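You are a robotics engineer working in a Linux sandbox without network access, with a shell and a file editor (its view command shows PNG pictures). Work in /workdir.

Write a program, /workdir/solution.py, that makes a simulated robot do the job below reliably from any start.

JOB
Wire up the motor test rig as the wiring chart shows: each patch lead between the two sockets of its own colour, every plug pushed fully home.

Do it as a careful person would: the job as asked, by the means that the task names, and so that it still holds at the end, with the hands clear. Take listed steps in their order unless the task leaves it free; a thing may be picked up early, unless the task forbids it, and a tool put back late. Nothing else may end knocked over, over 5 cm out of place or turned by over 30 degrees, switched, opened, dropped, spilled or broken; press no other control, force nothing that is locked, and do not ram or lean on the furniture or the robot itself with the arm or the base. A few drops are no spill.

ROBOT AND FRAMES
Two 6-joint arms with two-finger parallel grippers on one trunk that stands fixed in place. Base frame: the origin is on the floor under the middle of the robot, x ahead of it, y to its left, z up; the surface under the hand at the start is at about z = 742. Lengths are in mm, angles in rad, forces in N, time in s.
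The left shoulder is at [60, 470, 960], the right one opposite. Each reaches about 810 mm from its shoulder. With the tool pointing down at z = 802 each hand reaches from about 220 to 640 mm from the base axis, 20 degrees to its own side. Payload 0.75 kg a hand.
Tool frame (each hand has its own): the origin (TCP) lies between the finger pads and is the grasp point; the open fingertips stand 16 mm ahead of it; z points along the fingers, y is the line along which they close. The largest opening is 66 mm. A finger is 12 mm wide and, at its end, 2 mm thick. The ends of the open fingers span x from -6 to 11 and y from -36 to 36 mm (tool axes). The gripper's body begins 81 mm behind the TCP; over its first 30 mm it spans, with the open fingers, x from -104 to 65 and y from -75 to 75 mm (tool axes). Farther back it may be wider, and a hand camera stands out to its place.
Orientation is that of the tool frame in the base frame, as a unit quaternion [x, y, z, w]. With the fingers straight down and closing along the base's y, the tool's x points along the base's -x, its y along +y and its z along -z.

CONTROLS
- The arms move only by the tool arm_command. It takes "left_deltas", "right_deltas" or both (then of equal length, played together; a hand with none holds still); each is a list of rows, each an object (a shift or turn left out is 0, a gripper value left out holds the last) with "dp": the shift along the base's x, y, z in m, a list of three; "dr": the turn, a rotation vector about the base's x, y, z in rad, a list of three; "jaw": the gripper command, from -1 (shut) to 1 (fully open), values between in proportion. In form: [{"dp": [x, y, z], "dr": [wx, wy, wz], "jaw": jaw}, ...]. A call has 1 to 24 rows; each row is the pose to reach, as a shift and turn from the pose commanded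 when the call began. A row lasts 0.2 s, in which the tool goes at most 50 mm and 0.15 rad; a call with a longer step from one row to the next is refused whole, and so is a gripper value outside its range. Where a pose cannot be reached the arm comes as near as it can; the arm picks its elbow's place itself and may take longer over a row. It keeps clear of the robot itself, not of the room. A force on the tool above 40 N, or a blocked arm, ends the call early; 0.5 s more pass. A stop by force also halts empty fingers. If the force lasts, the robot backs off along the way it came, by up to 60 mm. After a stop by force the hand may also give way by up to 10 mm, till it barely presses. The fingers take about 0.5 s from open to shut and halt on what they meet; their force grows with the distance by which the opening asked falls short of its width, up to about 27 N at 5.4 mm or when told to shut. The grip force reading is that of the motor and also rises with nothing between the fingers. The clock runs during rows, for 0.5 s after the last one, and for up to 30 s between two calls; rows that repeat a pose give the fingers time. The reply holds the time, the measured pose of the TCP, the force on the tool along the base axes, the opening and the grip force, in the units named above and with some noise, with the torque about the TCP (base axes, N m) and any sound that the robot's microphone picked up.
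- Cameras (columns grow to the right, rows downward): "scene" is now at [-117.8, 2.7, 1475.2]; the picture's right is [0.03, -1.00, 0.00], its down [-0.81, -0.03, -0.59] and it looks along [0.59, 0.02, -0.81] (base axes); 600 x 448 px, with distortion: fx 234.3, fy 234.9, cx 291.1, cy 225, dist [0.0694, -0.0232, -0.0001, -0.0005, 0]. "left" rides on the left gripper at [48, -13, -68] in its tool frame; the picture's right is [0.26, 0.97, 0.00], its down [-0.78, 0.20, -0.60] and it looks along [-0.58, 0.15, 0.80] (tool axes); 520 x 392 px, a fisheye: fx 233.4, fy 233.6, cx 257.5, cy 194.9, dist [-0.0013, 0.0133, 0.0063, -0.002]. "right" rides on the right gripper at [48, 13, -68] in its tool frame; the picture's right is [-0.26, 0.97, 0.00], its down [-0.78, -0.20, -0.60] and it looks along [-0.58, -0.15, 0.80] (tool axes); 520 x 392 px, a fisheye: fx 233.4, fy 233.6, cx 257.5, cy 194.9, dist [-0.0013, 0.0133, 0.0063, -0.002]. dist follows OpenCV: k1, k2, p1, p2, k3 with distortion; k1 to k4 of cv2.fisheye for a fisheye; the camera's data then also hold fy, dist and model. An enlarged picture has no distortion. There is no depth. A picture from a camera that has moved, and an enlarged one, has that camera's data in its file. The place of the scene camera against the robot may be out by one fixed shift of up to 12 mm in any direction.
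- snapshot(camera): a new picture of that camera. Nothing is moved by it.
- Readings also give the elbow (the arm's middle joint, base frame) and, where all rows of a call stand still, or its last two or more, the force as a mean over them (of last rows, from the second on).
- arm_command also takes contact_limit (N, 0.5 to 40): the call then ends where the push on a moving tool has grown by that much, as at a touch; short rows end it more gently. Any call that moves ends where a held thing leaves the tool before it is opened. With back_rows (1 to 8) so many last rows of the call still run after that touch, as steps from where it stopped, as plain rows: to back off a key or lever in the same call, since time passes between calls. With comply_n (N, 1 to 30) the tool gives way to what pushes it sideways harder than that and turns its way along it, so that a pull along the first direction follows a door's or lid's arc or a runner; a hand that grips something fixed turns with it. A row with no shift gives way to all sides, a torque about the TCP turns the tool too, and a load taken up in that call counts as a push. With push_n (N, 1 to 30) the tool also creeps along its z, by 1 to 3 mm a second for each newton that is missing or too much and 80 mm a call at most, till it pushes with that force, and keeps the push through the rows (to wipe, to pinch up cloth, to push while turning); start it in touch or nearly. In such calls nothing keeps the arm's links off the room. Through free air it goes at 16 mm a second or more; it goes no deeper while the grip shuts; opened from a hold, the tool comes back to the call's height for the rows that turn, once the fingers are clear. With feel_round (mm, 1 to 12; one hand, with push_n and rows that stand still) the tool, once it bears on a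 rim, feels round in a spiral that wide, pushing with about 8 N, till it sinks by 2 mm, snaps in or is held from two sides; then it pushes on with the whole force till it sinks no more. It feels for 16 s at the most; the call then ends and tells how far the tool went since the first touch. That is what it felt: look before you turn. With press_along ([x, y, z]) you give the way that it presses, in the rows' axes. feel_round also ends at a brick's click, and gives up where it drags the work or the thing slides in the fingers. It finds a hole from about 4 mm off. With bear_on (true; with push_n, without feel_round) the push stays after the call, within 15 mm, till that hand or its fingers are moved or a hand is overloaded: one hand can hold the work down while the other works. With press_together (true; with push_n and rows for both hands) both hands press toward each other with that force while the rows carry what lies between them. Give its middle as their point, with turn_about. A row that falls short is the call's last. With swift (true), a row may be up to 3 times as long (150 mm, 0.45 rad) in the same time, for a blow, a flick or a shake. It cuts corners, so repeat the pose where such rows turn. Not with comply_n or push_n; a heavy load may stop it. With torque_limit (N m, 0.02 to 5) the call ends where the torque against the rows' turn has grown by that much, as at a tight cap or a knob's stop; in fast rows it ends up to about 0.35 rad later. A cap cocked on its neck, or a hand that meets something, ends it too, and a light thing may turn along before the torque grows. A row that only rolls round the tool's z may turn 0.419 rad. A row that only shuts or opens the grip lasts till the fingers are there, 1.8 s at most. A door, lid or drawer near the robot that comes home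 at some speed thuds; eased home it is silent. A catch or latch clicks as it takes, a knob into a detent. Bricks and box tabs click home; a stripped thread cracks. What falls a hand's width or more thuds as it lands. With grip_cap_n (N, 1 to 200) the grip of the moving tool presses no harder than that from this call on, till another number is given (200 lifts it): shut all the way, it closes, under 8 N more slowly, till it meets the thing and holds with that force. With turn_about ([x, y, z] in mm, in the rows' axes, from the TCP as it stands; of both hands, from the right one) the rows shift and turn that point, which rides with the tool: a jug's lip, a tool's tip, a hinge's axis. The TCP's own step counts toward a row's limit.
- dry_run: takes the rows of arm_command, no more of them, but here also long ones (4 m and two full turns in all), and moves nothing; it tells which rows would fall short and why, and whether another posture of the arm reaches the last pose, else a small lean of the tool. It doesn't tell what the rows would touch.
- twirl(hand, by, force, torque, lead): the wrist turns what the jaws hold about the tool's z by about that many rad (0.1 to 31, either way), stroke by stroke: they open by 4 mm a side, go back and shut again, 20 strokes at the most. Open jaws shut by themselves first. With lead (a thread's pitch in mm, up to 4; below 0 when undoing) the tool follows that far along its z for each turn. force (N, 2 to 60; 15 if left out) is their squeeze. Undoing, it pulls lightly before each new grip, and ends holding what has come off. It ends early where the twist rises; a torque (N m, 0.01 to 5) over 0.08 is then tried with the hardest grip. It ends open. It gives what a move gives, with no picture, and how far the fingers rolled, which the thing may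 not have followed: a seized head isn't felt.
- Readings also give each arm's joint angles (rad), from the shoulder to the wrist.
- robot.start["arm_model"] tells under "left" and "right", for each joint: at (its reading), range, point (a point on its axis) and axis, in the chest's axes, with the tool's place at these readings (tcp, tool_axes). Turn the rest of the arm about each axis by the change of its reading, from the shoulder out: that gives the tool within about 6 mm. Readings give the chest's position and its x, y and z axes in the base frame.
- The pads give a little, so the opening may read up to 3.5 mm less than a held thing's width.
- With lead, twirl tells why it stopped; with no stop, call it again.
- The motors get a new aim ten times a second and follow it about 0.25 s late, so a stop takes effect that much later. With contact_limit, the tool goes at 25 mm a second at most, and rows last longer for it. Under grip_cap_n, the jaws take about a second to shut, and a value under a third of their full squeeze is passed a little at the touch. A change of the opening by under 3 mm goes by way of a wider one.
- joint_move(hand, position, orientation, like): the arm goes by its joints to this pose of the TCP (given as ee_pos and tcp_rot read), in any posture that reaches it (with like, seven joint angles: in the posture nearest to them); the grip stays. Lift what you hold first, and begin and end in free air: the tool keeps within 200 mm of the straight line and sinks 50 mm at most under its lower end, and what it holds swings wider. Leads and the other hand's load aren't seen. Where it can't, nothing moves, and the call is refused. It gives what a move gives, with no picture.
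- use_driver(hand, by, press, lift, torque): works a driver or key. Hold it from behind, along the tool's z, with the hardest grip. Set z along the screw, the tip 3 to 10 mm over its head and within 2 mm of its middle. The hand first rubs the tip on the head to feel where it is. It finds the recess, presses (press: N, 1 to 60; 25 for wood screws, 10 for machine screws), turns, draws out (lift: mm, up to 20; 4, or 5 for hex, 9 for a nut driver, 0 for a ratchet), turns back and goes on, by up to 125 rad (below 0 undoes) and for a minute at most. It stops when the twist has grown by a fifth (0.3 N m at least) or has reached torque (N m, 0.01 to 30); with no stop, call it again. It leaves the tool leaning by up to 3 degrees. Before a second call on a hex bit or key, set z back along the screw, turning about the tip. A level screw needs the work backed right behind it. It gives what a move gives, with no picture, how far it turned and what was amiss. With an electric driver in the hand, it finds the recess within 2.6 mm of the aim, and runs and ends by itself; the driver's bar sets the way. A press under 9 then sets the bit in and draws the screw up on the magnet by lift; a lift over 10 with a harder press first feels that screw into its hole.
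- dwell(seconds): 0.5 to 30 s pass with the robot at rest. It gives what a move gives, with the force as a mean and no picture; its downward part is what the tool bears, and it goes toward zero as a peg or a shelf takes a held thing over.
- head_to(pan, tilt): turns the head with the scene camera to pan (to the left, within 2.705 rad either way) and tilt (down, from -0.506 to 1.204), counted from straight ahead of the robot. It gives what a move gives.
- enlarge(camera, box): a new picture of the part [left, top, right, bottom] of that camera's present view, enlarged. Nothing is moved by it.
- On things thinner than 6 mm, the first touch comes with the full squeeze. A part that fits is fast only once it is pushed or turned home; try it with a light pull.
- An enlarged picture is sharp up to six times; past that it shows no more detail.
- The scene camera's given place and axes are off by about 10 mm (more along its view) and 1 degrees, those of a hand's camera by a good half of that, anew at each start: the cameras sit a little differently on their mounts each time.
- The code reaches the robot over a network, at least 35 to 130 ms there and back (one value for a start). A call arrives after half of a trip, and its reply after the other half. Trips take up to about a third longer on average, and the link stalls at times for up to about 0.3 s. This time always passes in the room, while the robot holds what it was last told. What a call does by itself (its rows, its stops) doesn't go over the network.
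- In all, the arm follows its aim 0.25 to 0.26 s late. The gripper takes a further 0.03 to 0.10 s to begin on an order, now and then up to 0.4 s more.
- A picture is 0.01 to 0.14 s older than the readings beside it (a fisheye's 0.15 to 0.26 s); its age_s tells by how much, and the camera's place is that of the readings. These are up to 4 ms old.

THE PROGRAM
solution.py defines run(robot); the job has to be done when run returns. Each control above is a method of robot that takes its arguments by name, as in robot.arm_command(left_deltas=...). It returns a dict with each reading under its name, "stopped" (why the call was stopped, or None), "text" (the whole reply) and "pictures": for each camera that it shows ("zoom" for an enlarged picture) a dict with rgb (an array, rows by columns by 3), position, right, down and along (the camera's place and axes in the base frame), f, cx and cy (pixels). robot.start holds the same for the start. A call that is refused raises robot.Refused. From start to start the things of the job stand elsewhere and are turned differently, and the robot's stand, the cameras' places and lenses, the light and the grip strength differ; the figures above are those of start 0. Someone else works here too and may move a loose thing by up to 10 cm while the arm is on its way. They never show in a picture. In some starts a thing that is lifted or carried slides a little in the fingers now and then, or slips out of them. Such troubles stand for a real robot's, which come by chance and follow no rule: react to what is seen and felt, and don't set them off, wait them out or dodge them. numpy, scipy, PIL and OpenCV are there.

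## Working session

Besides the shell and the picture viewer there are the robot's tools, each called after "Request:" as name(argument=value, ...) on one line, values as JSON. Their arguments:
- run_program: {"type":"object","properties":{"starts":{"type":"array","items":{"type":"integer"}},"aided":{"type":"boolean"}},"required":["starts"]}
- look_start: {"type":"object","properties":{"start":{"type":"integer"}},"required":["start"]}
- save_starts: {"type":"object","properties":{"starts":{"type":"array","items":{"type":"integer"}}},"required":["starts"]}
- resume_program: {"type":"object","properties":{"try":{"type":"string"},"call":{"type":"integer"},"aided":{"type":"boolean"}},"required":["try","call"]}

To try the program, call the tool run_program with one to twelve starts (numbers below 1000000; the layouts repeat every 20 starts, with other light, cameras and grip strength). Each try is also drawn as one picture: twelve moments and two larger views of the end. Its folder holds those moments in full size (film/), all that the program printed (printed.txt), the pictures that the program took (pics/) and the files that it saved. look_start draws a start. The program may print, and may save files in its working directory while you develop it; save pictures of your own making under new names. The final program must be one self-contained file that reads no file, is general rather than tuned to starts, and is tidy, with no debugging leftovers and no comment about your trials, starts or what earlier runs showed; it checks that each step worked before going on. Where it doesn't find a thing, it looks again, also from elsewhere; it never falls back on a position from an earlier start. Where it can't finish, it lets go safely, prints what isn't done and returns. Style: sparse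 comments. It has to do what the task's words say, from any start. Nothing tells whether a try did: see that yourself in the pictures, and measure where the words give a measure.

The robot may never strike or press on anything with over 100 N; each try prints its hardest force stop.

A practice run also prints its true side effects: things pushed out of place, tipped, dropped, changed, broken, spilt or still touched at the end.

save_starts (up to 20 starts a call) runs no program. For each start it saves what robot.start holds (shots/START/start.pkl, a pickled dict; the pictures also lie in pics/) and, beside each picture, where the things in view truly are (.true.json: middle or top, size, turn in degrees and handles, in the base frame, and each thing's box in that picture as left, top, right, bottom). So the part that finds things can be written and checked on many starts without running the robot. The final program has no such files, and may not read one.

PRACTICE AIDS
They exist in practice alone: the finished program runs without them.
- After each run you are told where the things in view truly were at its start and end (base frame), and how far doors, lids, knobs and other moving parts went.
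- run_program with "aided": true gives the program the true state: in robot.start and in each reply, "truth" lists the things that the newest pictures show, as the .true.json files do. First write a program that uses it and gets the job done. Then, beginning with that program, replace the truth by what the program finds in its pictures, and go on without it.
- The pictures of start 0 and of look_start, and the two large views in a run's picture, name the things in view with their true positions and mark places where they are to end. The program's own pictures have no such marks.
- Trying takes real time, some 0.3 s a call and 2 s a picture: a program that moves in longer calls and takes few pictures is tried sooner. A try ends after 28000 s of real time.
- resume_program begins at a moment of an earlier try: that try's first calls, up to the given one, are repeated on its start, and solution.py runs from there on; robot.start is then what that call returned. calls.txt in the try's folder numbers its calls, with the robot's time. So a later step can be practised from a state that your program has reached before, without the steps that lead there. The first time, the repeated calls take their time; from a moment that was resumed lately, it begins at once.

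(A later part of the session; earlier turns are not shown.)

View /workdir/view/b.png

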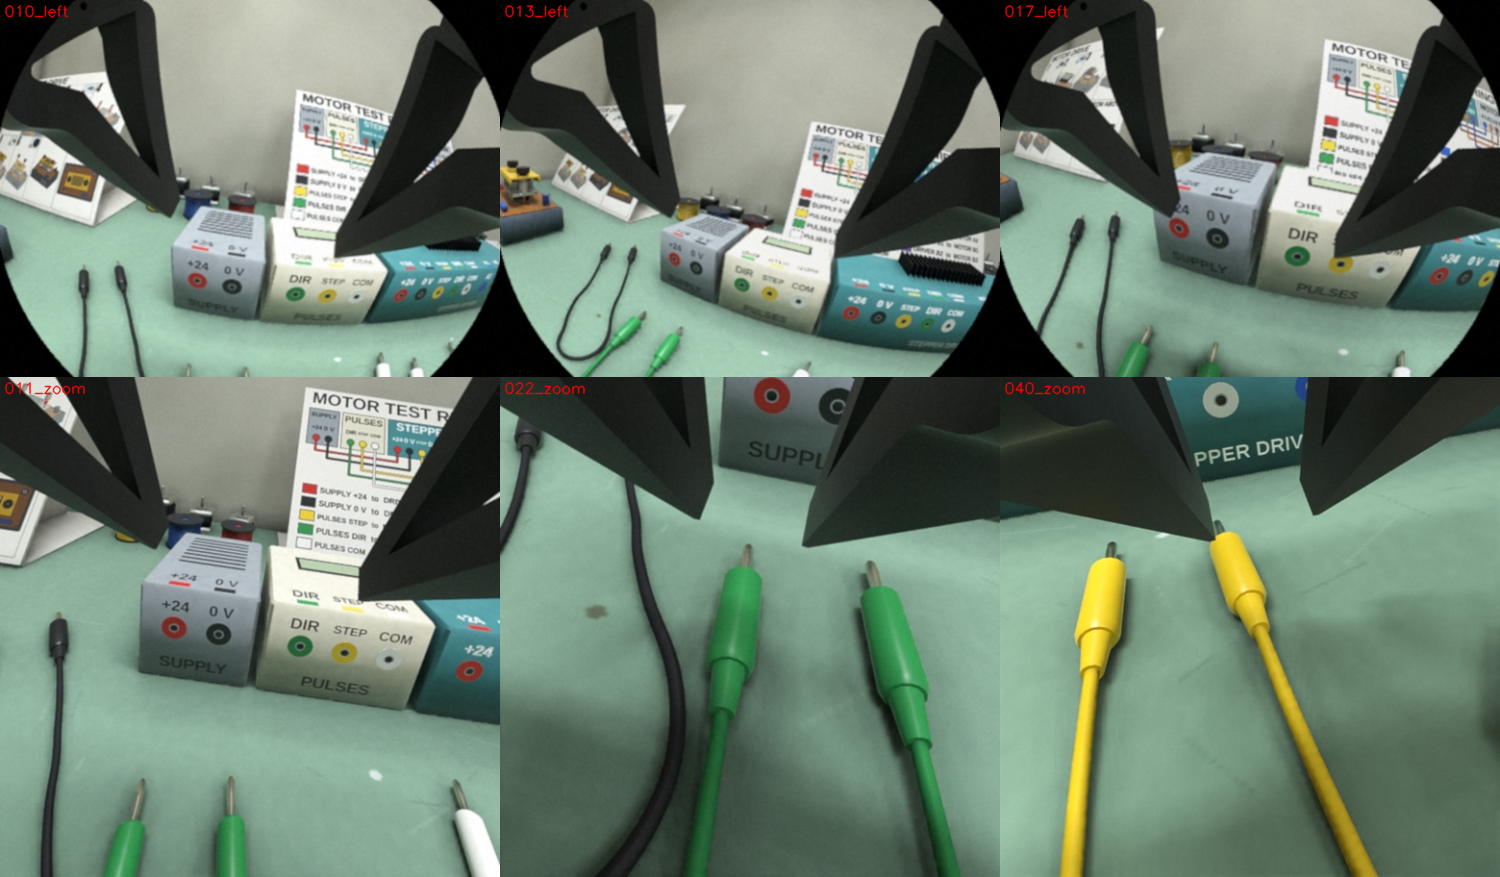

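```bash
cd /workdir; cat > dev/p1_geo.py <<'E'
import cv2
import numpy as np
from scipy.optimize import least_squares
from scipy.spatial.transform import Rotation as Rot

# Lengths in mm. The world frame is the base frame, tied to the rig as the scene camera sees it.
TABLE = 742.0
SOCKET_Z = TABLE + 40.0
DISC_R = 9.0
SOCKETS = [('red', 0), ('black', 30), ('green', 85), ('yellow', 115), ('white', 145), ('red', 200), ('black', 230),
           ('yellow', 260), ('green', 290), ('white', 320), ('blue', 365), ('brown', 395), ('orange', 425),
           ('purple', 455), ('blue', 510), ('orange', 540), ('brown', 570), ('purple', 600)]
ALONG = np.array([s[1] for s in SOCKETS], float)

# A plug's frame lies in the middle of its barrel, with x toward the pin.
BARREL_R, BARREL_END, PIN_END, TAIL_END = 5.5, 14.0, 30.0, -26.0
TAIL_R = (4.0, 3.0)
LYING_Z = TABLE + BARREL_R

# Log colour against the mat: red - green, blue - green, lightness.
TONES = dict(red=(1.3, 0.02, -0.45), green=(-0.62, -0.38, -0.4), yellow=(0.34, -1.08, 0.0), orange=(0.72, -0.62, -0.15),
             blue=(-0.32, 0.73, -0.34), purple=(0.58, 0.82, -0.2), brown=(0.48, -0.17, -0.7), black=(0.11, 0.07, -1.1),
             white=(0.15, 0.1, 0.5))
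COLOURS = list(TONES)
X, Y, Z = np.eye(3)


def rot(v):
    return cv2.Rodrigues(np.array(v, float))[0]


def rotvec(R):
    return Rot.from_matrix(R).as_rotvec()


def frame(R=np.eye(3), p=(0, 0, 0)):
    T = np.eye(4)
    T[:3, :3], T[:3, 3] = R, p
    return T


def inverse(T):
    return frame(T[:3, :3].T, -T[:3, :3].T @ T[:3, 3])


def apply(T, P):
    return np.asarray(P) @ T[:3, :3].T + T[:3, 3]


def unit(v):
    return v / (np.linalg.norm(v, axis=-1, keepdims=True) + 1e-12)


def nudge(T, x):
    return frame(rot(x[3:6]) @ T[:3, :3], T[:3, 3] + x[:3])


def sigmoid(x):
    return 1 / (1 + np.exp(-np.clip(x, -30, 30)))


def grid(origin, a, us, b, vs):
    return origin + np.asarray(us)[:, None, None] * a + np.asarray(vs)[None, :, None] * b


def peak(m):
    i, j = np.unravel_index(np.argmax(m), m.shape)
    if not (0 < i < m.shape[0] - 1 and 0 < j < m.shape[1] - 1):
        return None

    def off(a, b, c):
        return 0.5 * (a - c) / min(a - 2 * b + c, -1e-9)
    return i + off(*m[i - 1:i + 2, j]), j + off(*m[i, j - 1:j + 2]), m[i, j]


class View:
    """A picture with the pose of its camera: `told` as given, `T` as corrected."""

    def __init__(self, pic):
        self.rgb = pic['rgb']
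        self.f = np.array([pic['f'], pic.get('fy', pic['f'])])
        self.c = np.array([pic['cx'], pic['cy']])
        self.dist, self.fisheye = pic.get('dist'), pic.get('model') == 'fisheye'
        axes = Rot.from_matrix(np.array([pic['right'], pic['down'], pic['along']]).T).as_matrix()
        self.T = self.told = frame(axes, pic['position'])

    def local(self, P):
        return (P - self.T[:3, 3]) @ self.T[:3, :3]

    def pixels(self, c):
        d = self.dist
        if self.fisheye:
            r = np.hypot(c[..., 0], c[..., 1]) + 1e-9
            t = np.arctan2(r, c[..., 2])
            k = t * np.polyval([*d[::-1], 1], t * t) / r
        else:
            k = 1 / np.maximum(c[..., 2], 1e-3)
            if d is not None:
                r2 = np.minimum((c[..., 0] ** 2 + c[..., 1] ** 2) * k * k, 3)
                k = k * (1 + d[0] * r2 + d[1] * r2 * r2)
        return c[..., :2] * k[..., None] * self.f + self.c

    def project(self, P):
        return self.pixels(self.local(P))

    def at(self, uv):
        uv = uv.astype(np.float32)
        h, w = self.rgb.shape[:2]
        ok = (uv[..., 0] >= 0) & (uv[..., 1] >= 0) & (uv[..., 0] <= w - 1) & (uv[..., 1] <= h - 1)
        return cv2.remap(self.rgb, uv, None, cv2.INTER_LINEAR, borderMode=cv2.BORDER_REPLICATE).astype(np.float32), ok

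    def sample(self, P):
        return self.at(self.project(P))


def mosaic(views, P):
    im, seen = np.zeros(P.shape, np.float32), np.zeros(P.shape[:2], bool)
    for v in views:
        a, ok = v.sample(P)
        im[ok] = a[ok]
        seen |= ok
    return im, seen


def mat_colour(rgb):
    c = rgb.reshape(-1, 3)[::7].astype(np.float32) + 1
    a, b = c[:, 0] / c[:, 1], c[:, 2] / c[:, 1]
    c = c[(a > 0.68) & (a < 0.93) & (b > 0.72) & (b < 0.99) & (c[:, 1] > 70) & (c[:, 1] < 250)]
    if len(c) < 50:
        return np.array([135, 160, 138], np.float32)
    return np.median(c[c[:, 1] >= np.percentile(c[:, 1], 30)], 0)


def tone(rgb, mat):
    v = np.log(rgb / mat + 0.1) - np.float32(np.log(1.1))
    return np.stack([v[..., 0] - v[..., 1], v[..., 2] - v[..., 1], v.mean(-1)], -1)


def unlikeness(t, colour):
    """Squared distance of tones from a lead's colour, in standard deviations."""
    a, b, light = TONES[colour]
    m = float(np.hypot(a, b))
    along = (t[..., 0] * a + t[..., 1] * b) / m - m
    across = (t[..., 1] * a - t[..., 0] * b) / m
    dl = t[..., 2] - light
    if colour in ('black', 'white'):
        dl = np.maximum(dl if colour == 'black' else -dl, 0)
        return (along / 0.1) ** 2 + (across / 0.08) ** 2 + (dl / (0.25 if colour == 'black' else 0.17)) ** 2
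    return (along / (0.02 + 0.2 * m)) ** 2 + (across / (0.05 + 0.06 * m)) ** 2 + (dl / 0.4) ** 2


def memberships(t, colours=COLOURS):
    """How far each pixel belongs to each of these colours and not to the mat or another lead."""
    like = {c: np.exp(-0.5 * np.minimum(unlikeness(t, c), 60)) for c in COLOURS}
    dl = np.maximum(np.maximum(-0.45 - t[..., 2], t[..., 2] - 0.25), 0)
    mat = np.exp(-0.5 * np.minimum((t[..., 0] ** 2 + t[..., 1] ** 2) / 0.05 ** 2 + (dl / 0.15) ** 2, 60))
    total = sum(like.values()) + 2 * mat + 0.01
    return {c: like[c] / total for c in colours}


def disc_fit(im, step):
    """At each place of a face-on picture: the share of its variance that a socket explains, and the disc's colour."""
    n = int(12 / step)
    v, u = np.mgrid[-n:n + 1, -n:n + 1] * step
    r = np.hypot(u, v)
    use = r <= 12
    shapes = [np.ones_like(r), v] + [sigmoid((a - r) / 0.3) for a in (DISC_R, 2.2, 3.0)]
    Q = np.linalg.qr(np.stack([s[use] for s in shapes], 1))[0]

    def corr(img, w):
        k = np.zeros(r.shape, np.float32)
        k[use] = w
        return cv2.filter2D(img, -1, k)[n:-n, n:-n]
    im = im - 128
    parts = [(corr(im, q) ** 2).sum(-1) for q in Q.T]
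    total = corr((im * im).sum(-1), 1) - parts[0] - parts[1]
    ring = (r[use] > 4) & (r[use] < 7.5)
    return sum(parts[2:]) / (np.maximum(total, 0) + 40 * use.sum()), corr(im, ring / ring.sum()) + 128, n


def match_row(views, x, y, half, least, tolerance):
    """Finds the row of sockets near the plane at x. Returns {socket: place on that plane}."""
    step = 0.75
    P = grid(np.array([x, y, SOCKET_Z]), -Z, np.arange(-110, 110, step), -Y, np.arange(-half, half, step))
    im, ok = mosaic(views, P)
    score, colour, n = disc_fit(im, step)
    hit = (score == cv2.dilate(score, np.ones((21, 21)))) & (score > 0.35) & ok[n:-n, n:-n]
    order = np.argsort(-score[hit])[:40]
    C, t = P[n:-n, n:-n][hit][order], tone(colour[hit][order], mat_colour(views[0].rgb))
    hue = np.array([np.hypot(*(t[:, :2] - TONES[c][:2]).T) / (0.2 + 0.35 * np.hypot(*TONES[c][:2])) for c, _ in SOCKETS])
    pairs = np.argwhere(hue < 1)
    best, found = 0, {}
    for i, a in pairs:
        for j, b in pairs[pairs[:, 0] > i]:
            along = (C[b] - C[a]) / (ALONG[j] - ALONG[i])
            if 0.7 < -along[1] < 1.4 and abs(along[2]) < 0.2:
                d = np.linalg.norm((C[a] + np.outer(ALONG - ALONG[i], along))[:, None] - C, axis=2) + 99 * (hue > 1)
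                good = np.flatnonzero(d.min(1) < tolerance)
                worth = (2 - d.min(1)[good] / tolerance).sum()
                if worth > best and len(good) >= least:
                    best, found = worth, {k: C[d[k].argmin()] for k in good}
    return found


def find_socket(view, centre, reach, least=0.6):
    """Where an empty socket shows within `reach` of its expected place, or None."""
    step = 0.5
    g = np.arange(-int((reach + 12) / step), int((reach + 12) / step) + 1) * step
    im, ok = view.sample(grid(centre, -Z, g, -Y, g))
    score, _, n = disc_fit(im, step)
    p = peak(score) if ok[n // 2:-n // 2, n // 2:-n // 2].all() else None
    if p is None or p[2] < least:
        return None
    return centre - Z * (g[n] + p[0] * step) - Y * (g[n] + p[1] * step)


def find_rig(views):
    """The sockets' places, and the scene camera's pose corrected to agree with them."""
    v = views[0]
    eye = v.T[:3, 3]
    hits = match_row(views, 535.0, 0, 620, 12, 3)
    if not hits:
        return None
    K, P = list(hits), np.array(list(hits.values()))
    level = eye + (P - eye) * ((SOCKET_Z - eye[2]) / (P[:, 2] - eye[2]))[:, None]
    S = np.array([level[:, 0].mean(), (level[:, 1] + ALONG[K]).mean(), SOCKET_Z]) - np.outer(ALONG, Y)
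    rays = unit(v.local(P))

    def cost(x):
        return np.r_[(unit(apply(inverse(nudge(v.told, x)), S[K])) - rays).ravel() / 3e-4, x[:3] / 10, x[3:] / 0.015]
    return S, nudge(v.told, least_squares(cost, np.zeros(6), x_scale=[1, 1, 1, .001, .001, .001]).x)
E
cat > dev/c1.py <<'E'
import sys,pickle,glob,time; sys.path.insert(0,'dev')
from p1_geo import *
np.set_printoptions(precision=1, suppress=True, linewidth=200)
for f in sorted(glob.glob('runs/006_start*/log.pkl')):
    s=int(f.split('start')[1].split('/')[0])
    L=pickle.load(open(f,'rb'))
    Zs=[View(e[2]) for e in L if e[0]=='zoom' and e[1]=='scene']
    t=time.time(); S,T=find_rig(Zs); o=[round(time.time()-t,1)]
    for e in L:
        if e[0]=='snap' and e[1]!='scene':
            v=View(e[2]); t=time.time()
            m=match_row([v],S[0,0],v.T[1,3],260,3,4)
            o.append('%s%s %s'%(e[1][0],list(map(int,m)),np.round(np.mean([m[k]-S[k] for k in m],0)[1:]) if m else ''))
    print(s,S[0],*o,round(time.time()-t,2))
E
python3 dev/c1.py | sed 's/, /,/g'
```

```text
10 [553.6 304.9 782. ] 0.5 l[0,1,2,3,4] [ -1. -16.] l[2,3,4,5,6,7,8,9,10] [2. 5.] l[0,1,2,3,4] [22. -6.] r[10,11,12,13,14,15,16,17] [ 28. -25.] r[5,6,7,8,9,10,11,12,13,14,15] [  9. -12.] r[9,10,11,12,13,14,15,16,17] [ 14. -26.] 0.19
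12 [525.9 341.  782. ] 0.5 l[0,1,2,3,4,5] [-28.   6.] l[4,5,6,7,8,9,10,11,12,13] [-25.   7.] l[2,3,4,5,6,7,8,9] [-14.   6.] r[8,9,10,11,12,13,14,15,16,17] [-23.  -4.] r[4,5,6,7,8,9,10,11,12,13,14,15,16] [-24. -12.] r[7,8,9,10,11,12,13,14,15,16,17] [-30.  -6.] 0.2
15 [526.3 199.8 782. ] 0.5 l[2,3,4,5,6,7] [ -8. -15.] l[2,3,4,5,6,7,8,9] [  5. -14.] l[2,3,4,5,6,7] [10. -9.] r[10,11,12,13,14,15,16,17] [33. -9.] r[2,3,4,5,6,7,8,9,10,11,12,13] [28.  4.] r[6,7,8,9,10,11,12,13,14,15,16,17] [19. -4.] 0.19
16 [531.4 304.2 782. ] 0.4 l[0,1,2,3,4,5,6,7,8] [14. -1.] l[2,3,4,5,6,7,8,9,10,11,12,13,14] [20. -0.] l[0,1,2,3,4,5,6,7,8,9,10] [26. -5.] r[10,11,12,13,14,15,16,17] [28. -4.] r[4,5,6,7,8,9,10,11,12,13,14,15,16] [25. -1.] r[10,11,12,13,14,15,16,17] [22. -7.] 0.2
17 [548.4 210.  782. ] 0.4 l[0,1,2,3,4,5,6,7] [  9. -20.] l[0,1,2,3,4,5,6,7,8,9,10] [ 25. -22.] l[2,3,4,5,6,7,8] [ 11. -26.] r[11,12,13,14,15,16,17] [ 26. -28.] r[2,3,4,5,6,7,8,9,10,11,12] [15. -8.] r[11,12,13,14,15,16,17] [ -5. -10.] 0.2
18 [543.6 242.1 782. ] 0.5 l[0,1,2,3,4,5,6,7,8] [18. -4.] l[1,2,3,4,5,6,7,8,9,10,11,12,13] [28.  4.] l[0,1,2,3,4,5,6,7,8,9] [22. -6.] r[14,15,16,17] [ 38. -18.] r[5,6,7,8,9,10,11,12,13] [35. -4.] r[6,11,15,16,17] [ 15. -13.] 0.19
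4 [540.6 255.5 782. ] 0.5 l[0,1,2,3,4,5,6,7,8] [ 6. -8.] l[1,2,3,4,5,6,7,8,9,10,11,12,13] [15.  8.] l[0,1,2,3,4,5,6,7,8,9] [  9. -12.] r[10,11,12,13,14,15,16,17] [ 23. -21.] r[2,3,4,5,6,7,8,9,10,11,12] [ 16. -25.] r[10,11,12,13,14,15,16,17] [ -1. -27.] 0.2
5 [532.7 373.6 782. ] 0.5 l[0,1,2,3,4,5,6,7] [-10.  -8.] l[3,4,5,6,7,8,9,10,11,12,13,14,15] [-9. 13.] l[3,4,5,6,7,8,9,10] [-11.  -8.] r[8,9,10,11,12,13] [-3. -1.] r[5,6,7,8,9,10,11,16] [ -8. -30.] r[8,9,10,11,12,16] [-7. -9.] 0.19
6 [493.3 232.4 782. ] 0.5 l[2,3,4,5,7,8] [ 0. 16.] l[3,4,5,6,7,8,9,10,11,12] [-8. 21.] l[4,5,6,7,8,9] [ 4. 11.] r[8,9,10,12,13,14,15,16,17] [-31.  25.] r[1,2,3,4,5,6,7,8,9,10,11,12,13,14] [-18.  18.] r[12,13,15,16,17] [ 1. 17.] 0.19
7 [510.3 287.2 782. ] 0.5 l[0,1,2,3,4,5,6,7] [-32.   1.] l[1,2,3,4,5,6,7,8,9,10,11] [-35.   8.] l[2,3,5,6,7,8] [-27.   2.] r[10,11,12,13,14,15,16,17] [11. 10.] r[4,5,6,7,8,9,10,11,12,13] [11. 16.] r[7,8,9,10,13] [-6. 12.] 0.19
8 [522.9 178.6 782. ] 0.4 l[0,1,2,3,4,5,6] [-35. -11.] l[0,1,2,3,4,5,6,7,8,9] [-23. -11.] l[0,1,2,3,4,5,6,7] [-18.  -4.] r[9,10,11,12,13,14,15,16,17] [-23.  -2.] r[1,2,3,4,5,6,7,8,9] [-22. -17.] r[5,6,7,8,10,11,12] [-19.  -3.] 0.2
9 [512.8 180.2 782. ] 0.5 l[0,1,2,3,4,5,6,7] [-27.  11.] l[0,1,2,3,4,5,6,7,8,9] [-26.  21.] l[2,3,4,5,6,7] [-15.   8.] r[8,9,10,11,12,13,14,15,16,17] [-18.  14.] r[0,1,2,3,4,5,6,7,8,9,10,11,12] [-10.  15.] r[5,6,7,8,9,10,11,12,14,15,16,17] [-8. 11.] 0.21
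```

```bash
cd /workdir; cat > dev/c2.py <<'E'
import sys,pickle,glob,time; sys.path.insert(0,'dev')
from p1_geo import *
np.set_printoptions(precision=2, suppress=True, linewidth=200)
def tool(r,h): return frame(Rot.from_quat(r[h+'_tcp_rot']).as_matrix(),r[h+'_ee_pos'])
out=[];ims=[]
for f in sorted(glob.glob('runs/006_start*/log.pkl')):
    s=int(f.split('start')[1].split('/')[0])
    L=pickle.load(open(f,'rb'))
    for h in('left','right'):
        E=[e for e in L if e[0]=='zoom' and e[1]==h][3:]
        g=np.max([cv2.GaussianBlur(e[2]['rgb'],(0,0),1).astype(float).mean(-1) for e in E],0)
        v=View(E[1][2]); M=inverse(tool(E[1][3],h))@v.told; gap=E[1][3][h+'_finger_gap']
        mask=(g<0.5*np.percentile(g[:200],60)+20).astype(np.uint8); mask=cv2.morphologyEx(mask,cv2.MORPH_OPEN,np.ones((2,2)))
        n,lab=cv2.connectedComponents(mask); res=[]
        for sy in(1,-1):
            v.T=M; u=v.project(np.array([0,sy*25,-15.])).astype(int); u=np.clip(u,0,519)
            yy,xx=np.nonzero(lab==lab[u[1],u[0]]); c=v.project(np.array([6,sy*gap/2,16.])); d=unit(c-v.project(np.array([0,sy*22,-10.])))
            i=np.argmax(xx*d[0]+yy*d[1]); ray=M[:3,:3]@np.r_[(np.array([xx[i],yy[i]])-v.c)/v.f,1]
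            res.append((ray,(xx[i],yy[i])))
        (a,_),(b,_)=res
        t=np.linalg.lstsq(np.c_[a,-b],np.array([0,gap,0]),rcond=None)[0]
        mid=M[:3,3]+(a*t[0]+b*t[1])/2
        print(s,h,gap,M[:3,3],mid,a*t[0]-b*t[1]); out.append((h,mid,M))
        if s in(8,):
            im=E[1][2]['rgb'].copy()
            for _,p in res: cv2.circle(im,tuple(map(int,p)),4,(255,0,0),1)
            ims.append(im)
for h in('left','right'):
    m=np.array([o[1] for o in out if o[0]==h]); print(h,np.median(m,0),m.mean(0),m.std(0)); print(np.mean([o[2] for o in out if o[0]==h],0).round(4).tolist())
E
python3 dev/c2.py
```

```text
10 left 23.0 [ 47.51 -12.18 -67.35] [ 26.13 -11.36 -33.54] [-5.3   1.69 -2.83]
10 right 23.0 [ 48.36  11.32 -68.21] [ 58.54  14.21 -82.08] [ 1.53 22.85  1.09]
12 left 23.1 [ 47.83 -11.83 -67.23] [ 4.42 -7.32  4.31] [-9.45  6.87 -4.71]
12 right 23.1 [ 47.48  11.19 -67.89] [ 56.64  14.47 -81.66] [ 0.69 23.07  0.45]
15 left 23.2 [ 48.22 -12.86 -67.7 ] [ 5.09  1.92 19.7 ] [-0.35 23.19 -0.17]
15 right 23.2 [ 48.07  13.3  -67.92] [10.21  1.55 14.08] [ 0.41 23.19  0.19]
16 left 22.8 [ 48.15 -12.77 -67.46] [ 6.67 -5.79  1.48] [-9.58  6.83 -4.15]
16 right 22.8 [ 47.75  12.71 -67.45] [ 1.76 -5.14 24.89] [ 0.3  22.8   0.15]
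17 left 23.1 [ 46.69 -12.3  -65.69] [ 0.84  6.28 26.7 ] [-0.24 23.1  -0.12]
17 right 22.8 [ 48.17  12.58 -68.32] [ 58.06  15.7  -81.78] [ 1.37 22.68  0.98]
18 left 22.6 [ 47.56 -12.12 -67.24] [ 61.48 -14.69 -82.33] [ 0.98 22.52  0.92]
18 right 23.0 [ 48.61  10.92 -68.05] [ 57.98  14.25 -81.25] [ 1.55 22.85  1.06]
4 left 23.0 [ 48.32 -12.48 -67.64] [10.93  2.69  9.42] [-0.17 23.   -0.08]
4 right 23.0 [ 47.79  13.36 -68.75] [ 56.49  16.52 -82.99] [-0.11 23.   -0.07]
5 left 23.0 [ 47.61 -12.5  -67.79] [ 5.1   0.12 15.72] [-0.41 22.99 -0.21]
5 right 23.8 [ 48.46  12.06 -68.37] [15.24  1.25 15.43] [ 0.45 23.79  0.18]
6 left 23.7 [ 47.65 -12.55 -68.04] [ 5.42 -0.27  6.93] [-0.2  23.7  -0.11]
6 right 23.0 [ 48.16  12.77 -68.19] [ 57.83  16.34 -81.96] [-0.05 23.   -0.04]
7 left 23.2 [ 47.83 -12.08 -67.36] [13.76 -2.21  9.77] [-0.22 23.2  -0.1 ]
7 right 23.0 [ 48.51  11.27 -67.95] [ 58.96  14.31 -81.75] [ 1.08 22.92  0.8 ]
8 left 23.1 [ 48.62 -12.45 -67.63] [16.14 -2.29  7.99] [-0.25 23.1  -0.11]
8 right 22.8 [ 47.58  13.16 -67.93] [ 56.34  16.31 -82.08] [-0.75 22.77 -0.47]
9 left 22.9 [ 47.35 -12.75 -67.2 ] [ 1.65 -3.72 20.55] [-0.25 22.9  -0.13]
9 right 22.9 [ 48.79  12.25 -68.81] [ 59.22  15.95 -81.8 ] [-1.79 22.66 -1.5 ]
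left [ 6.05 -2.25  8.71] [13.14 -3.05  0.56] [16.1   5.73 28.85]
[[0.2548, -0.7758, -0.5772, 47.778], [0.967, 0.2049, 0.1514, -12.4057], [0.0009, -0.5967, 0.8025, -67.3618], [0.0, 0.0, 0.0, 1.0]]
right [ 57.23  14.39 -81.77] [ 45.61  11.31 -56.91] [21.29  7.19 43.4 ]
[[-0.255, -0.7759, -0.5771, 48.1443], [0.9669, -0.2052, -0.1514, 12.2405], [-0.001, -0.5966, 0.8025, -68.1536], [0.0, 0.0, 0.0, 1.0]]
```

```bash
cd /workdir; cat > dev/c3.py <<'E'
import sys,pickle,glob,time; sys.path.insert(0,'dev')
from p1_geo import *
np.set_printoptions(precision=2, suppress=True, linewidth=200)
def tool(r,h): return frame(Rot.from_quat(r[h+'_tcp_rot']).as_matrix(),r[h+'_ee_pos'])
ims=[]
for s,h,mid in((8,'left',[16.14,-2.29,7.99]),(15,'right',[10.21,1.55,14.08])):
    L=pickle.load(open(f'runs/006_start{s}/log.pkl','rb')); st=L[0][2]
    M=inverse(tool(st,h))@View(st['pictures'][h]).told; print(M[:3,3])
    M[:3,3]+=np.array([6,0,16])-mid
    E=[e for e in L if e[0]=='zoom' and e[1]==h]
    for e in (E[4],E[0]):
        v=View(e[2]); v.T=M; gap=e[3][h+'_finger_gap']; im=np.clip(255*(v.rgb/255.)**0.6,0,255).astype(np.uint8)
        for sy in(1,-1):
            secs=[(16,-6,6,2),(-14,-11,11,20)]
            Q=[np.array([[a,sy*gap/2,z],[b,sy*gap/2,z],[b,sy*(gap/2+t),z],[a,sy*(gap/2+t),z]]) for z,a,b,t in secs]
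            for q in Q: cv2.polylines(im,[v.project(q).astype(np.int32)],True,(255,0,0),1)
            for k in range(4): cv2.line(im,*[tuple(map(int,v.project(q[k]))) for q in Q],(255,255,0),1)
        ims.append(cv2.resize(im[::-1,::-1][:392],None,fx=1.3,fy=1.3))
cv2.imwrite('view/b.png',np.vstack([np.hstack(ims[:2]),np.hstack(ims[2:])])[...,::-1])
E
python3 dev/c3.py
```

```text
[ 47.73 -12.86 -67.67]
[ 47.33  13.63 -67.75]
```

View /workdir/view/b.png

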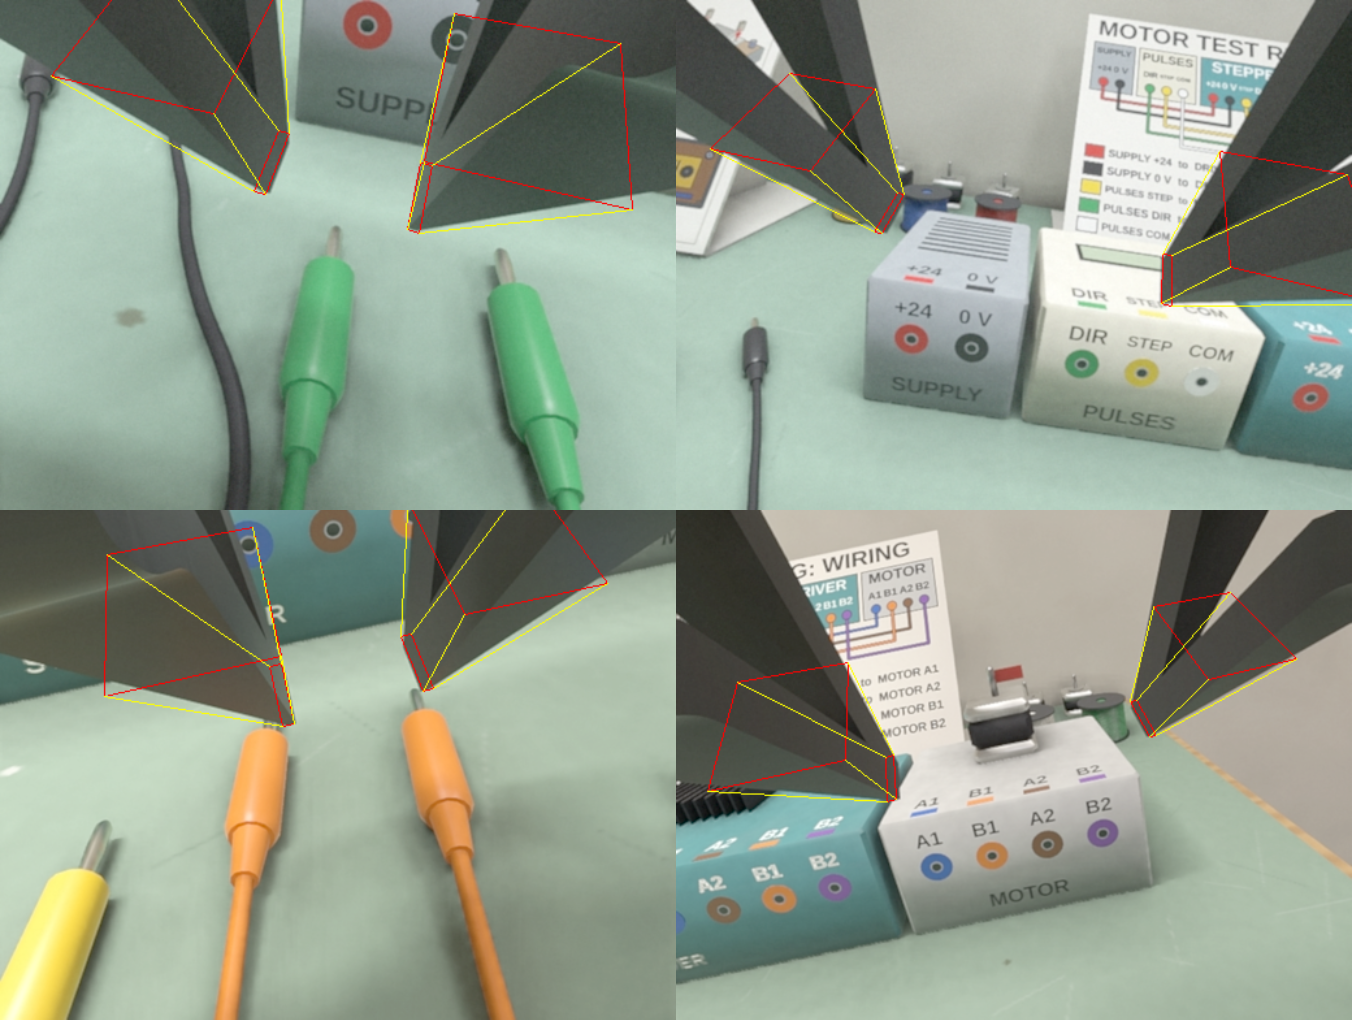

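```bash
cd /workdir; cat > dev/p2_arm.py <<'E'
from p1_geo import *
#--


def finger(gap, side):
    """Corners of a finger's last 30 mm in the tool frame; the first is the tip nearest to the camera."""
    return np.array([[x * half, side * (gap / 2 + y * thick), z]
                     for z, half, thick in ((16, 6, 0.8), (-14, 10, 19)) for x in (1, -1) for y in (0, 1)])


def depth_in(uv, corners):
    """How many pixels each point lies inside the hull of the corners."""
    hull = cv2.convexHull(corners.astype(np.float32))[:, 0]
    edge = unit(np.roll(hull, -1, 0) - hull)
    normal = np.stack([-edge[:, 1], edge[:, 0]], 1)
    return (uv @ normal.T - (hull * normal).sum(1)).min(-1)


def find_fingertip(view, tool, gap, side, reach):
    """The ray to a fingertip in the axes of an enlarged picture, or None."""
    corners = view.project(apply(tool, finger(gap, side)))
    n, m = int(view.f[0] * 0.07), int(view.f[0] * reach / 90)
    centre = np.round(corners[0])

    def window(k):
        return grid(centre, np.array([0, 1]), np.arange(-k, k + 1), np.array([1, 0]), np.arange(-k, k + 1))
    shape = sigmoid(-depth_in(window(n), corners) / 0.6).astype(np.float32)
    grey = view.at(window(n + m))[0].max(-1)
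    p = peak(cv2.matchTemplate(np.minimum(grey, 0.8 * mat_colour(view.rgb)[1]), shape, cv2.TM_CCOEFF_NORMED))
    if p is None or p[2] < 0.85:
        return None
    return unit(np.r_[(corners[0] + [p[1] - m, p[0] - m] - view.c) / view.f, 1])


def turns(axes, points, angles):
    """The transforms of turns about lines, for arrays of them."""
    R = Rot.from_rotvec((axes * angles[..., None]).reshape(-1, 3)).as_matrix().reshape(*angles.shape, 3, 3)
    T = np.zeros((*angles.shape, 4, 4))
    T[..., :3, :3], T[..., 3, 3] = R, 1
    T[..., :3, 3] = points - (R @ points[..., None])[..., 0]
    return T


class Geometry:
    """An arm's kinematics, and a model of how its true pose departs from its readings, learnt from its camera."""
    JOINTS = [0, 1, 3, 4, 5, 6]
    # Base shift, joint offsets, joint give under load, joint gains, camera shift and turn.
    SPREAD = np.r_[15, 15, 3, [0.035] * 6, [0.012] * 6, [0.004] * 6, [5] * 3, [0.009] * 3]

    def __init__(self, start, hand):
        model, chest = start['arm_model'][hand], np.array(start['chest position'])
        self.q0 = np.array(model['at'])[self.JOINTS]
        self.limits = np.array(model['range'])[self.JOINTS]
        self.points = np.array(model['point'])[self.JOINTS] + chest
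        self.axes = unit(np.array(model['axis'])[self.JOINTS])
        self.tool0 = frame(Rot.from_matrix(np.array(model['tool_axes']).T).as_matrix(), np.array(model['tcp']) + chest)
        self.mount = inverse(read_pose(start, hand)) @ View(start['pictures'][hand]).told
        self.x = np.zeros(len(self.SPREAD))
        self.postures, self.sights, self.tips = [], [], []

    def chain(self, q):
        T, axes, points = np.eye(4), [], []
        for a, p, step in zip(self.axes, self.points, turns(self.axes, self.points, q - self.q0)):
            axes.append(T[:3, :3] @ a)
            points.append(apply(T, p))
            T = T @ step
        return T @ self.tool0, np.array(axes), np.array(points)

    def jacobian(self, q):
        T, axes, points = self.chain(q)
        return T, np.c_[np.cross(axes, T[:3, 3] - points), axes].T

    def solve(self, goal, q, rounds=12):
        weight = np.array([1, 1, 1, 200, 200, 200])
        for _ in range(rounds):
            T, J = self.jacobian(q)
            J, e = J * weight[:, None], difference(goal, T) * weight
            step = np.linalg.solve(J.T @ J + 25 * np.eye(6), J.T @ e)
            q = q + step * min(1, 0.5 / (np.abs(step).max() + 1e-9))
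            if np.abs(e).max() < 0.02:
                break
        return q

    def posture(self, q):
        T, axes, points = self.chain(q)
        load = np.array([(points[4] + T[:3, 3]) / 2] * 3 + [T[:3, 3]] * 3)
        return axes, points, np.cross(axes, load - points)[:, 2] / 300, q - self.q0

    @staticmethod
    def departure(x, axes, points, lever, q):
        steps = turns(axes, points, x[3:9] + x[9:15] * lever + x[15:21] * q)
        T = frame(p=x[:3])
        for i in range(6):
            T = T @ steps[..., i, :, :]
        return T

    def true(self, read, q):
        return self.departure(self.x, *self.posture(q)) @ read

    def to_read(self, goal, q):
        read = goal
        for _ in range(3):
            q = self.solve(read, q)
            read = inverse(self.departure(self.x, *self.posture(q))) @ goal
        return read

    def place(self, view, q):
        """Corrects a hand picture's pose, and notes the true pose of the tool in it."""
        view.q, view.read = q, view.told @ inverse(self.mount)
        view.tool = self.true(view.read, q)
        view.T = view.tool @ nudge(self.mount, self.x[21:])
        return view

    def saw(self, view, found, known):
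        """Notes that things at the `known` places show where the view would put `found`."""
        self.postures.append((*self.posture(view.q), view.read))
        for a, b in zip(found, known):
            ray = view.local(a)
            self.sights.append((len(self.postures) - 1, unit(ray), b, (0.15 + np.linalg.norm(ray) / 1000) / np.linalg.norm(ray)))

    def learn(self):
        *posture, read = map(np.array, zip(*self.postures))
        index, rays, places, noise = map(np.array, zip(*self.sights))
        tip_rays, tip_places = np.reshape(self.tips, (-1, 2, 3)).transpose(1, 0, 2)

        def cost(y):
            x = y * self.SPREAD
            mount = nudge(self.mount, x[21:])
            T = (self.departure(x, *posture) @ read @ mount)[index]
            seen = unit(((places - T[:, :3, 3])[:, None] @ T[:, :3, :3])[:, 0])
            e = np.r_[(seen - rays) / noise[:, None], (unit(apply(inverse(mount), tip_places)) - tip_rays) / 0.0012]
            size = (e * e).sum(1, keepdims=True) + 1e-9
            return np.r_[(e * np.sqrt(2 * soft * (np.sqrt(1 + size / soft) - 1) / size)).ravel(), y]
        soft = 4
        fit = least_squares(cost, self.x / self.SPREAD, method='lm', max_nfev=400, xtol=1e-4, ftol=1e-4)
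        self.x, self.fit = fit.x * self.SPREAD, fit


def read_pose(reply, hand):
    return frame(Rot.from_quat(reply[hand + '_tcp_rot']).as_matrix(), reply[hand + '_ee_pos'])


def difference(a, b):
    return np.r_[a[:3, 3] - b[:3, 3], rotvec(a[:3, :3] @ b[:3, :3].T)]
E
cat > dev/c4.py <<'E'
import sys,pickle,glob,time; sys.path.insert(0,'dev')
from p2_arm import *
np.set_printoptions(precision=1, suppress=True, linewidth=220)
out={}
for f in sorted(glob.glob('runs/006_start*/log.pkl')):
    s=int(f.split('start')[1].split('/')[0])
    L=pickle.load(open(f,'rb')); st=L[0][2]
    Zs=[View(e[2]) for e in L if e[0]=='zoom' and e[1]=='scene']
    S,T=find_rig(Zs); out[s]=dict(S=S,T=T)
    for h in('left','right'):
        t0=time.time()
        g=Geometry(st,h); E=[e for e in L if e[0] in('zoom','snap') and e[1]==h]
        def V(e): return g.place(View(e[2]),np.array(e[3][h+'_joint angles'])[g.JOINTS])
        for e in E[0:6:2]:
            v=V(e); m=match_row([v],S[0,0],v.T[1,3],260,3,4); g.saw(v,m.values(),S[list(m)])
        g.learn(); nt=[]
        for reach in(12,2):
            g.tips=[]
            for e in E[6:]:
                v=V(e); gap=e[3][h+'_finger_gap']
                for side in(1,-1):
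                    r=find_fingertip(v,v.tool,gap,side,reach)
                    if r is not None: g.tips.append((r,finger(gap,side)[0]))
            g.learn(); nt.append(len(g.tips))
        g.postures,g.sights=[],[]
        for e in E:
            v=V(e); K=[k for k in range(18) if unit(S[k]-v.T[:3,3])[0]>0.6]
            m={k:find_socket(v,S[k],4) for k in K}; m={k:p for k,p in m.items() if p is not None}
            if m: g.saw(v,m.values(),S[list(m)])
        g.learn()
        e=g.fit.fun[:-27].reshape(-1,3); e=np.linalg.norm(e,axis=1); n=len(g.sights)
        wide=[]
        for en in E[1:6:2]:
            v=V(en); gap=en[3][h+'_finger_gap']
            for side in(1,-1):
                r=find_fingertip(v,v.tool,gap,side,2)
                if r is not None:
                    r=inverse(v.tool)[:3,:3]@v.T[:3,:3]@r; c=apply(inverse(v.tool),v.T[:3,3]); p=c+r*(16-c[2])/r[2]; wide.append((p-finger(gap,side)[0])[:2]*[1,side])
        x=g.x; print(s,h[0],nt,n,'res %.1f %.1f tip %.1f'%(np.median(e[:n]),e[:n].max(),np.median(e[n:]) if nt[1] else 0),'b',x[:3],'dq',np.degrees(x[3:9]),'fl',np.degrees(x[10:14]),'m',x[21:24],np.degrees(x[24:]),'wide',np.median(wide,0) if wide else '','%.1fs'%(time.time()-t0))
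        out[s][h]=g.x
pickle.dump(out,open('dev/cal.pkl','wb'))
E
python3 dev/c4.py
```

```text
10 l [0, 0] 34 res 1.5 5.9 tip 0.0 b [44.8 -3.6 -0.7] dq [-0.4 -4.5  2.   5.8  1.8 -1. ] fl [-0.6 -0.3  0.  -0.1] m [ 10.4 -12.8   9.3] [0.4 0.3 0.1] wide  1.4s
10 r [0, 0] 45 res 1.9 4.0 tip 0.0 b [ 35.8 -22.5  -4.3] dq [ 0.4 -1.6 -0.1  1.5 -0.7 -1. ] fl [-0.6 -0.6 -0.5 -0.1] m [ 2.9  3.5 -7.7] [-0.3 -0.7 -0.1] wide  1.4s
12 l [0, 0] 40 res 2.1 7.1 tip 0.0 b [33.  30.3 -3.3] dq [ 1.4 -3.6  1.7  2.9  2.5 -4.7] fl [-0.4 -0.4  0.8  0.4] m [ 10.  -14.1   3.1] [ 0.6 -0.3  0.4] wide  1.5s
12 r [6, 6] 50 res 1.6 5.9 tip 0.4 b [48.2 25.5  7.7] dq [ 3.8 -4.6  5.4  0.5  1.1  1.9] fl [-1.1  0.3 -0.6 -1.5] m [-3.1  2.1 -4.4] [-0.2  0.5 -0.2] wide [ 0.  -0.1] 1.5s
15 l [0, 0] 42 res 2.2 5.8 tip 0.0 b [ 53.5 -13.2   2.1] dq [ 2.9 -3.6  3.2  0.8  3.4  5.5] fl [-0.4  0.1  0.2 -0.7] m [22.5 -4.6 -6. ] [-0.1 -0.8 -0.4] wide  1.4s
15 r [0, 0] 39 res 2.6 6.5 tip 0.0 b [ 13.7 -30.5  -1.6] dq [-0.7 -2.5  0.3  4.3  1.5 -3.3] fl [-0.4 -0.3  1.8  0.5] m [ 6.5 13.1  2.9] [-1.2 -0.8 -0.3] wide  1.5s
16 l [0, 0] 32 res 2.0 7.3 tip 0.0 b [41.2 -1.2 -2.6] dq [ 1.8 -5.7  3.   4.1  1.5 -0.8] fl [-0.3 -0.4  0.8  0.1] m [ 17.6 -18.4   6.9] [ 1.2 -0.1  0.2] wide  1.5s
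16 r [6, 6] 48 res 1.9 4.7 tip 0.2 b [ 26.2 -15.3   5. ] dq [ 0.2 -2.3  2.5  1.4 -0.3  1. ] fl [-0.7 -0.2 -0.3 -0.6] m [ 4.2  5.3 -7.4] [ 0.6 -0.6 -0.1] wide [-0.3 -0.3] 1.5s
17 l [6, 6] 44 res 1.8 4.5 tip 0.6 b [ 34.4 -17.5  -2.6] dq [ 0.8 -1.9  1.5 -0.   0.2  4.4] fl [-0.2  0.1  0.4 -1.2] m [  5.8  -4.  -10.9] [ 0.4 -0.   0.9] wide [ 0.7 -0.8] 1.4s
17 r [0, 0] 38 res 3.0 7.4 tip 0.0 b [ 30.2 -15.5  -1.8] dq [-1.  -3.9  0.6  5.3  1.4 -0. ] fl [-0.8 -0.2  1.4 -0.5] m [ 8.  17.8  6.8] [-0.7 -0.2 -0.1] wide  1.4s
18 l [6, 6] 45 res 1.1 2.5 tip 0.2 b [ 23.8 -27.6  -0.3] dq [-0.2 -0.9  1.3  1.8 -1.6 -1.2] fl [ 0.  -0.1 -0.1 -0.6] m [2.2 2.7 6.2] [ 0.   0.2 -0. ] wide [-0.1 -0.5] 1.5s
18 r [0, 0] 31 res 0.5 2.4 tip 0.0 b [ 26.1 -21.3  -0.7] dq [-1.5  0.1  1.   3.6 -0.9  2.2] fl [ 0.4 -0.1  0.4 -0. ] m [-2.9 -4.   4.3] [-0.2 -0.3  0.2] wide  1.4s
4 l [6, 6] 43 res 1.7 3.5 tip 0.5 b [ 13.7 -14.4   0.3] dq [-1.2 -0.1  0.3  3.8 -1.9 -2.3] fl [ 0.2 -0.1 -0.6 -0.2] m [-5.4 -2.   4.5] [-0.1  0.9  0.3] wide [ 0.3 -1.1] 1.5s
4 r [0, 0] 44 res 2.2 5.7 tip 0.0 b [ 23.5 -15.7  -2.2] dq [ 0.  -1.8  0.5 -0.4  0.4 -2.5] fl [ 0.2 -0.   0.1  0.2] m [5.  3.6 8.3] [ 0.1  0.3 -0.1] wide  1.5s
5 l [3, 6] 44 res 1.6 4.6 tip 0.3 b [12.3  3.2 -2.5] dq [-0.7 -1.7  0.5  3.9 -1.  -1. ] fl [-0.4 -0.4  0.3  0.4] m [ 0.5  1.2 -0.6] [ 0.5  0.4 -0. ] wide [-0.  -0.2] 1.6s
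5 r [6, 6] 23 res 1.7 4.7 tip 0.6 b [-32.3  45.3   5.3] dq [-3.4  1.9 -1.8 -3.5  1.9 -8.2] fl [ 1.   0.1 -0.3 -0.8] m [-10.8   0.9  -1. ] [1.3 0.9 0.6] wide [-0.1 -0.3] 1.6s
6 l [6, 6] 47 res 0.5 2.1 tip 0.4 b [-26.5  11.8  -0.5] dq [-0.1 -0.3  0.5  2.5 -0.6  2.8] fl [ 0.1  0.1  0.2 -0.9] m [1.1 0.9 7.3] [ 0.3 -0.2  0.1] wide [ 0.  -0.1] 1.6s
6 r [0, 0] 42 res 1.8 3.9 tip 0.0 b [-29.4   0.4  -3.8] dq [-0.6  0.8 -0.5  1.6 -1.3 -1.5] fl [ 0.9 -0.3  1.   1.1] m [ 2.8 12.6 -4.9] [-0.6 -0.2 -0.2] wide  1.8s
7 l [3, 3] 42 res 2.5 4.5 tip 0.2 b [11.1 18.2 -1.5] dq [ 0.7 -1.9  1.4  2.3  1.2  1.7] fl [-0.7 -0.2  0.5  0.4] m [-3.3  0.6 -3.5] [ 0.3  0.  -0.1] wide [-0.2  1.8] 1.6s
7 r [6, 6] 44 res 1.9 4.6 tip 0.2 b [15.1 21.5 -5.6] dq [ 0.  -4.2  2.6  4.6  3.6 -1.1] fl [-0.9 -0.   0.4 -0.7] m [2.1 4.3 0.2] [-0.5 -0.3 -0.6] wide [-0.2 -0.3] 1.7s
8 l [0, 0] 28 res 2.0 4.9 tip 0.0 b [64.8 27.7 -1.4] dq [ 3.6 -5.   1.8  2.3  4.5  0.1] fl [-1.  -0.   0.9 -0.5] m [22.8 -8.1  2.4] [ 1.2 -0.4 -0. ] wide  1.3s
8 r [3, 3] 48 res 1.4 3.6 tip 0.2 b [15.4  4.8 -2.6] dq [ 1.8  0.8 -0.2 -3.  -0.4  1.9] fl [-0.1 -0.3  0.9  0.4] m [-0.6  1.  -7.3] [-0.3 -0.7  0.1] wide  1.7s
9 l [5, 5] 38 res 0.9 4.9 tip 0.3 b [-1.2 12.1 -3. ] dq [-0.5 -0.9  0.1  4.1  0.6  0.5] fl [-0.  -0.1  0.1 -1.9] m [ 5.3  4.4 -7.3] [0.4 0.  0.3] wide [ 0.1 -0.4] 1.4s
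9 r [6, 6] 59 res 0.9 3.0 tip 0.3 b [-9.7 11.1  1. ] dq [-0.   0.7  0.2  0.5 -1.2 -0.4] fl [ 0.3 -0.  -0.1 -0.7] m [ 4.7 -5.8 -3.2] [-0.2  0.1  0.2] wide [ 0.1 -0.3] 1.7s
```

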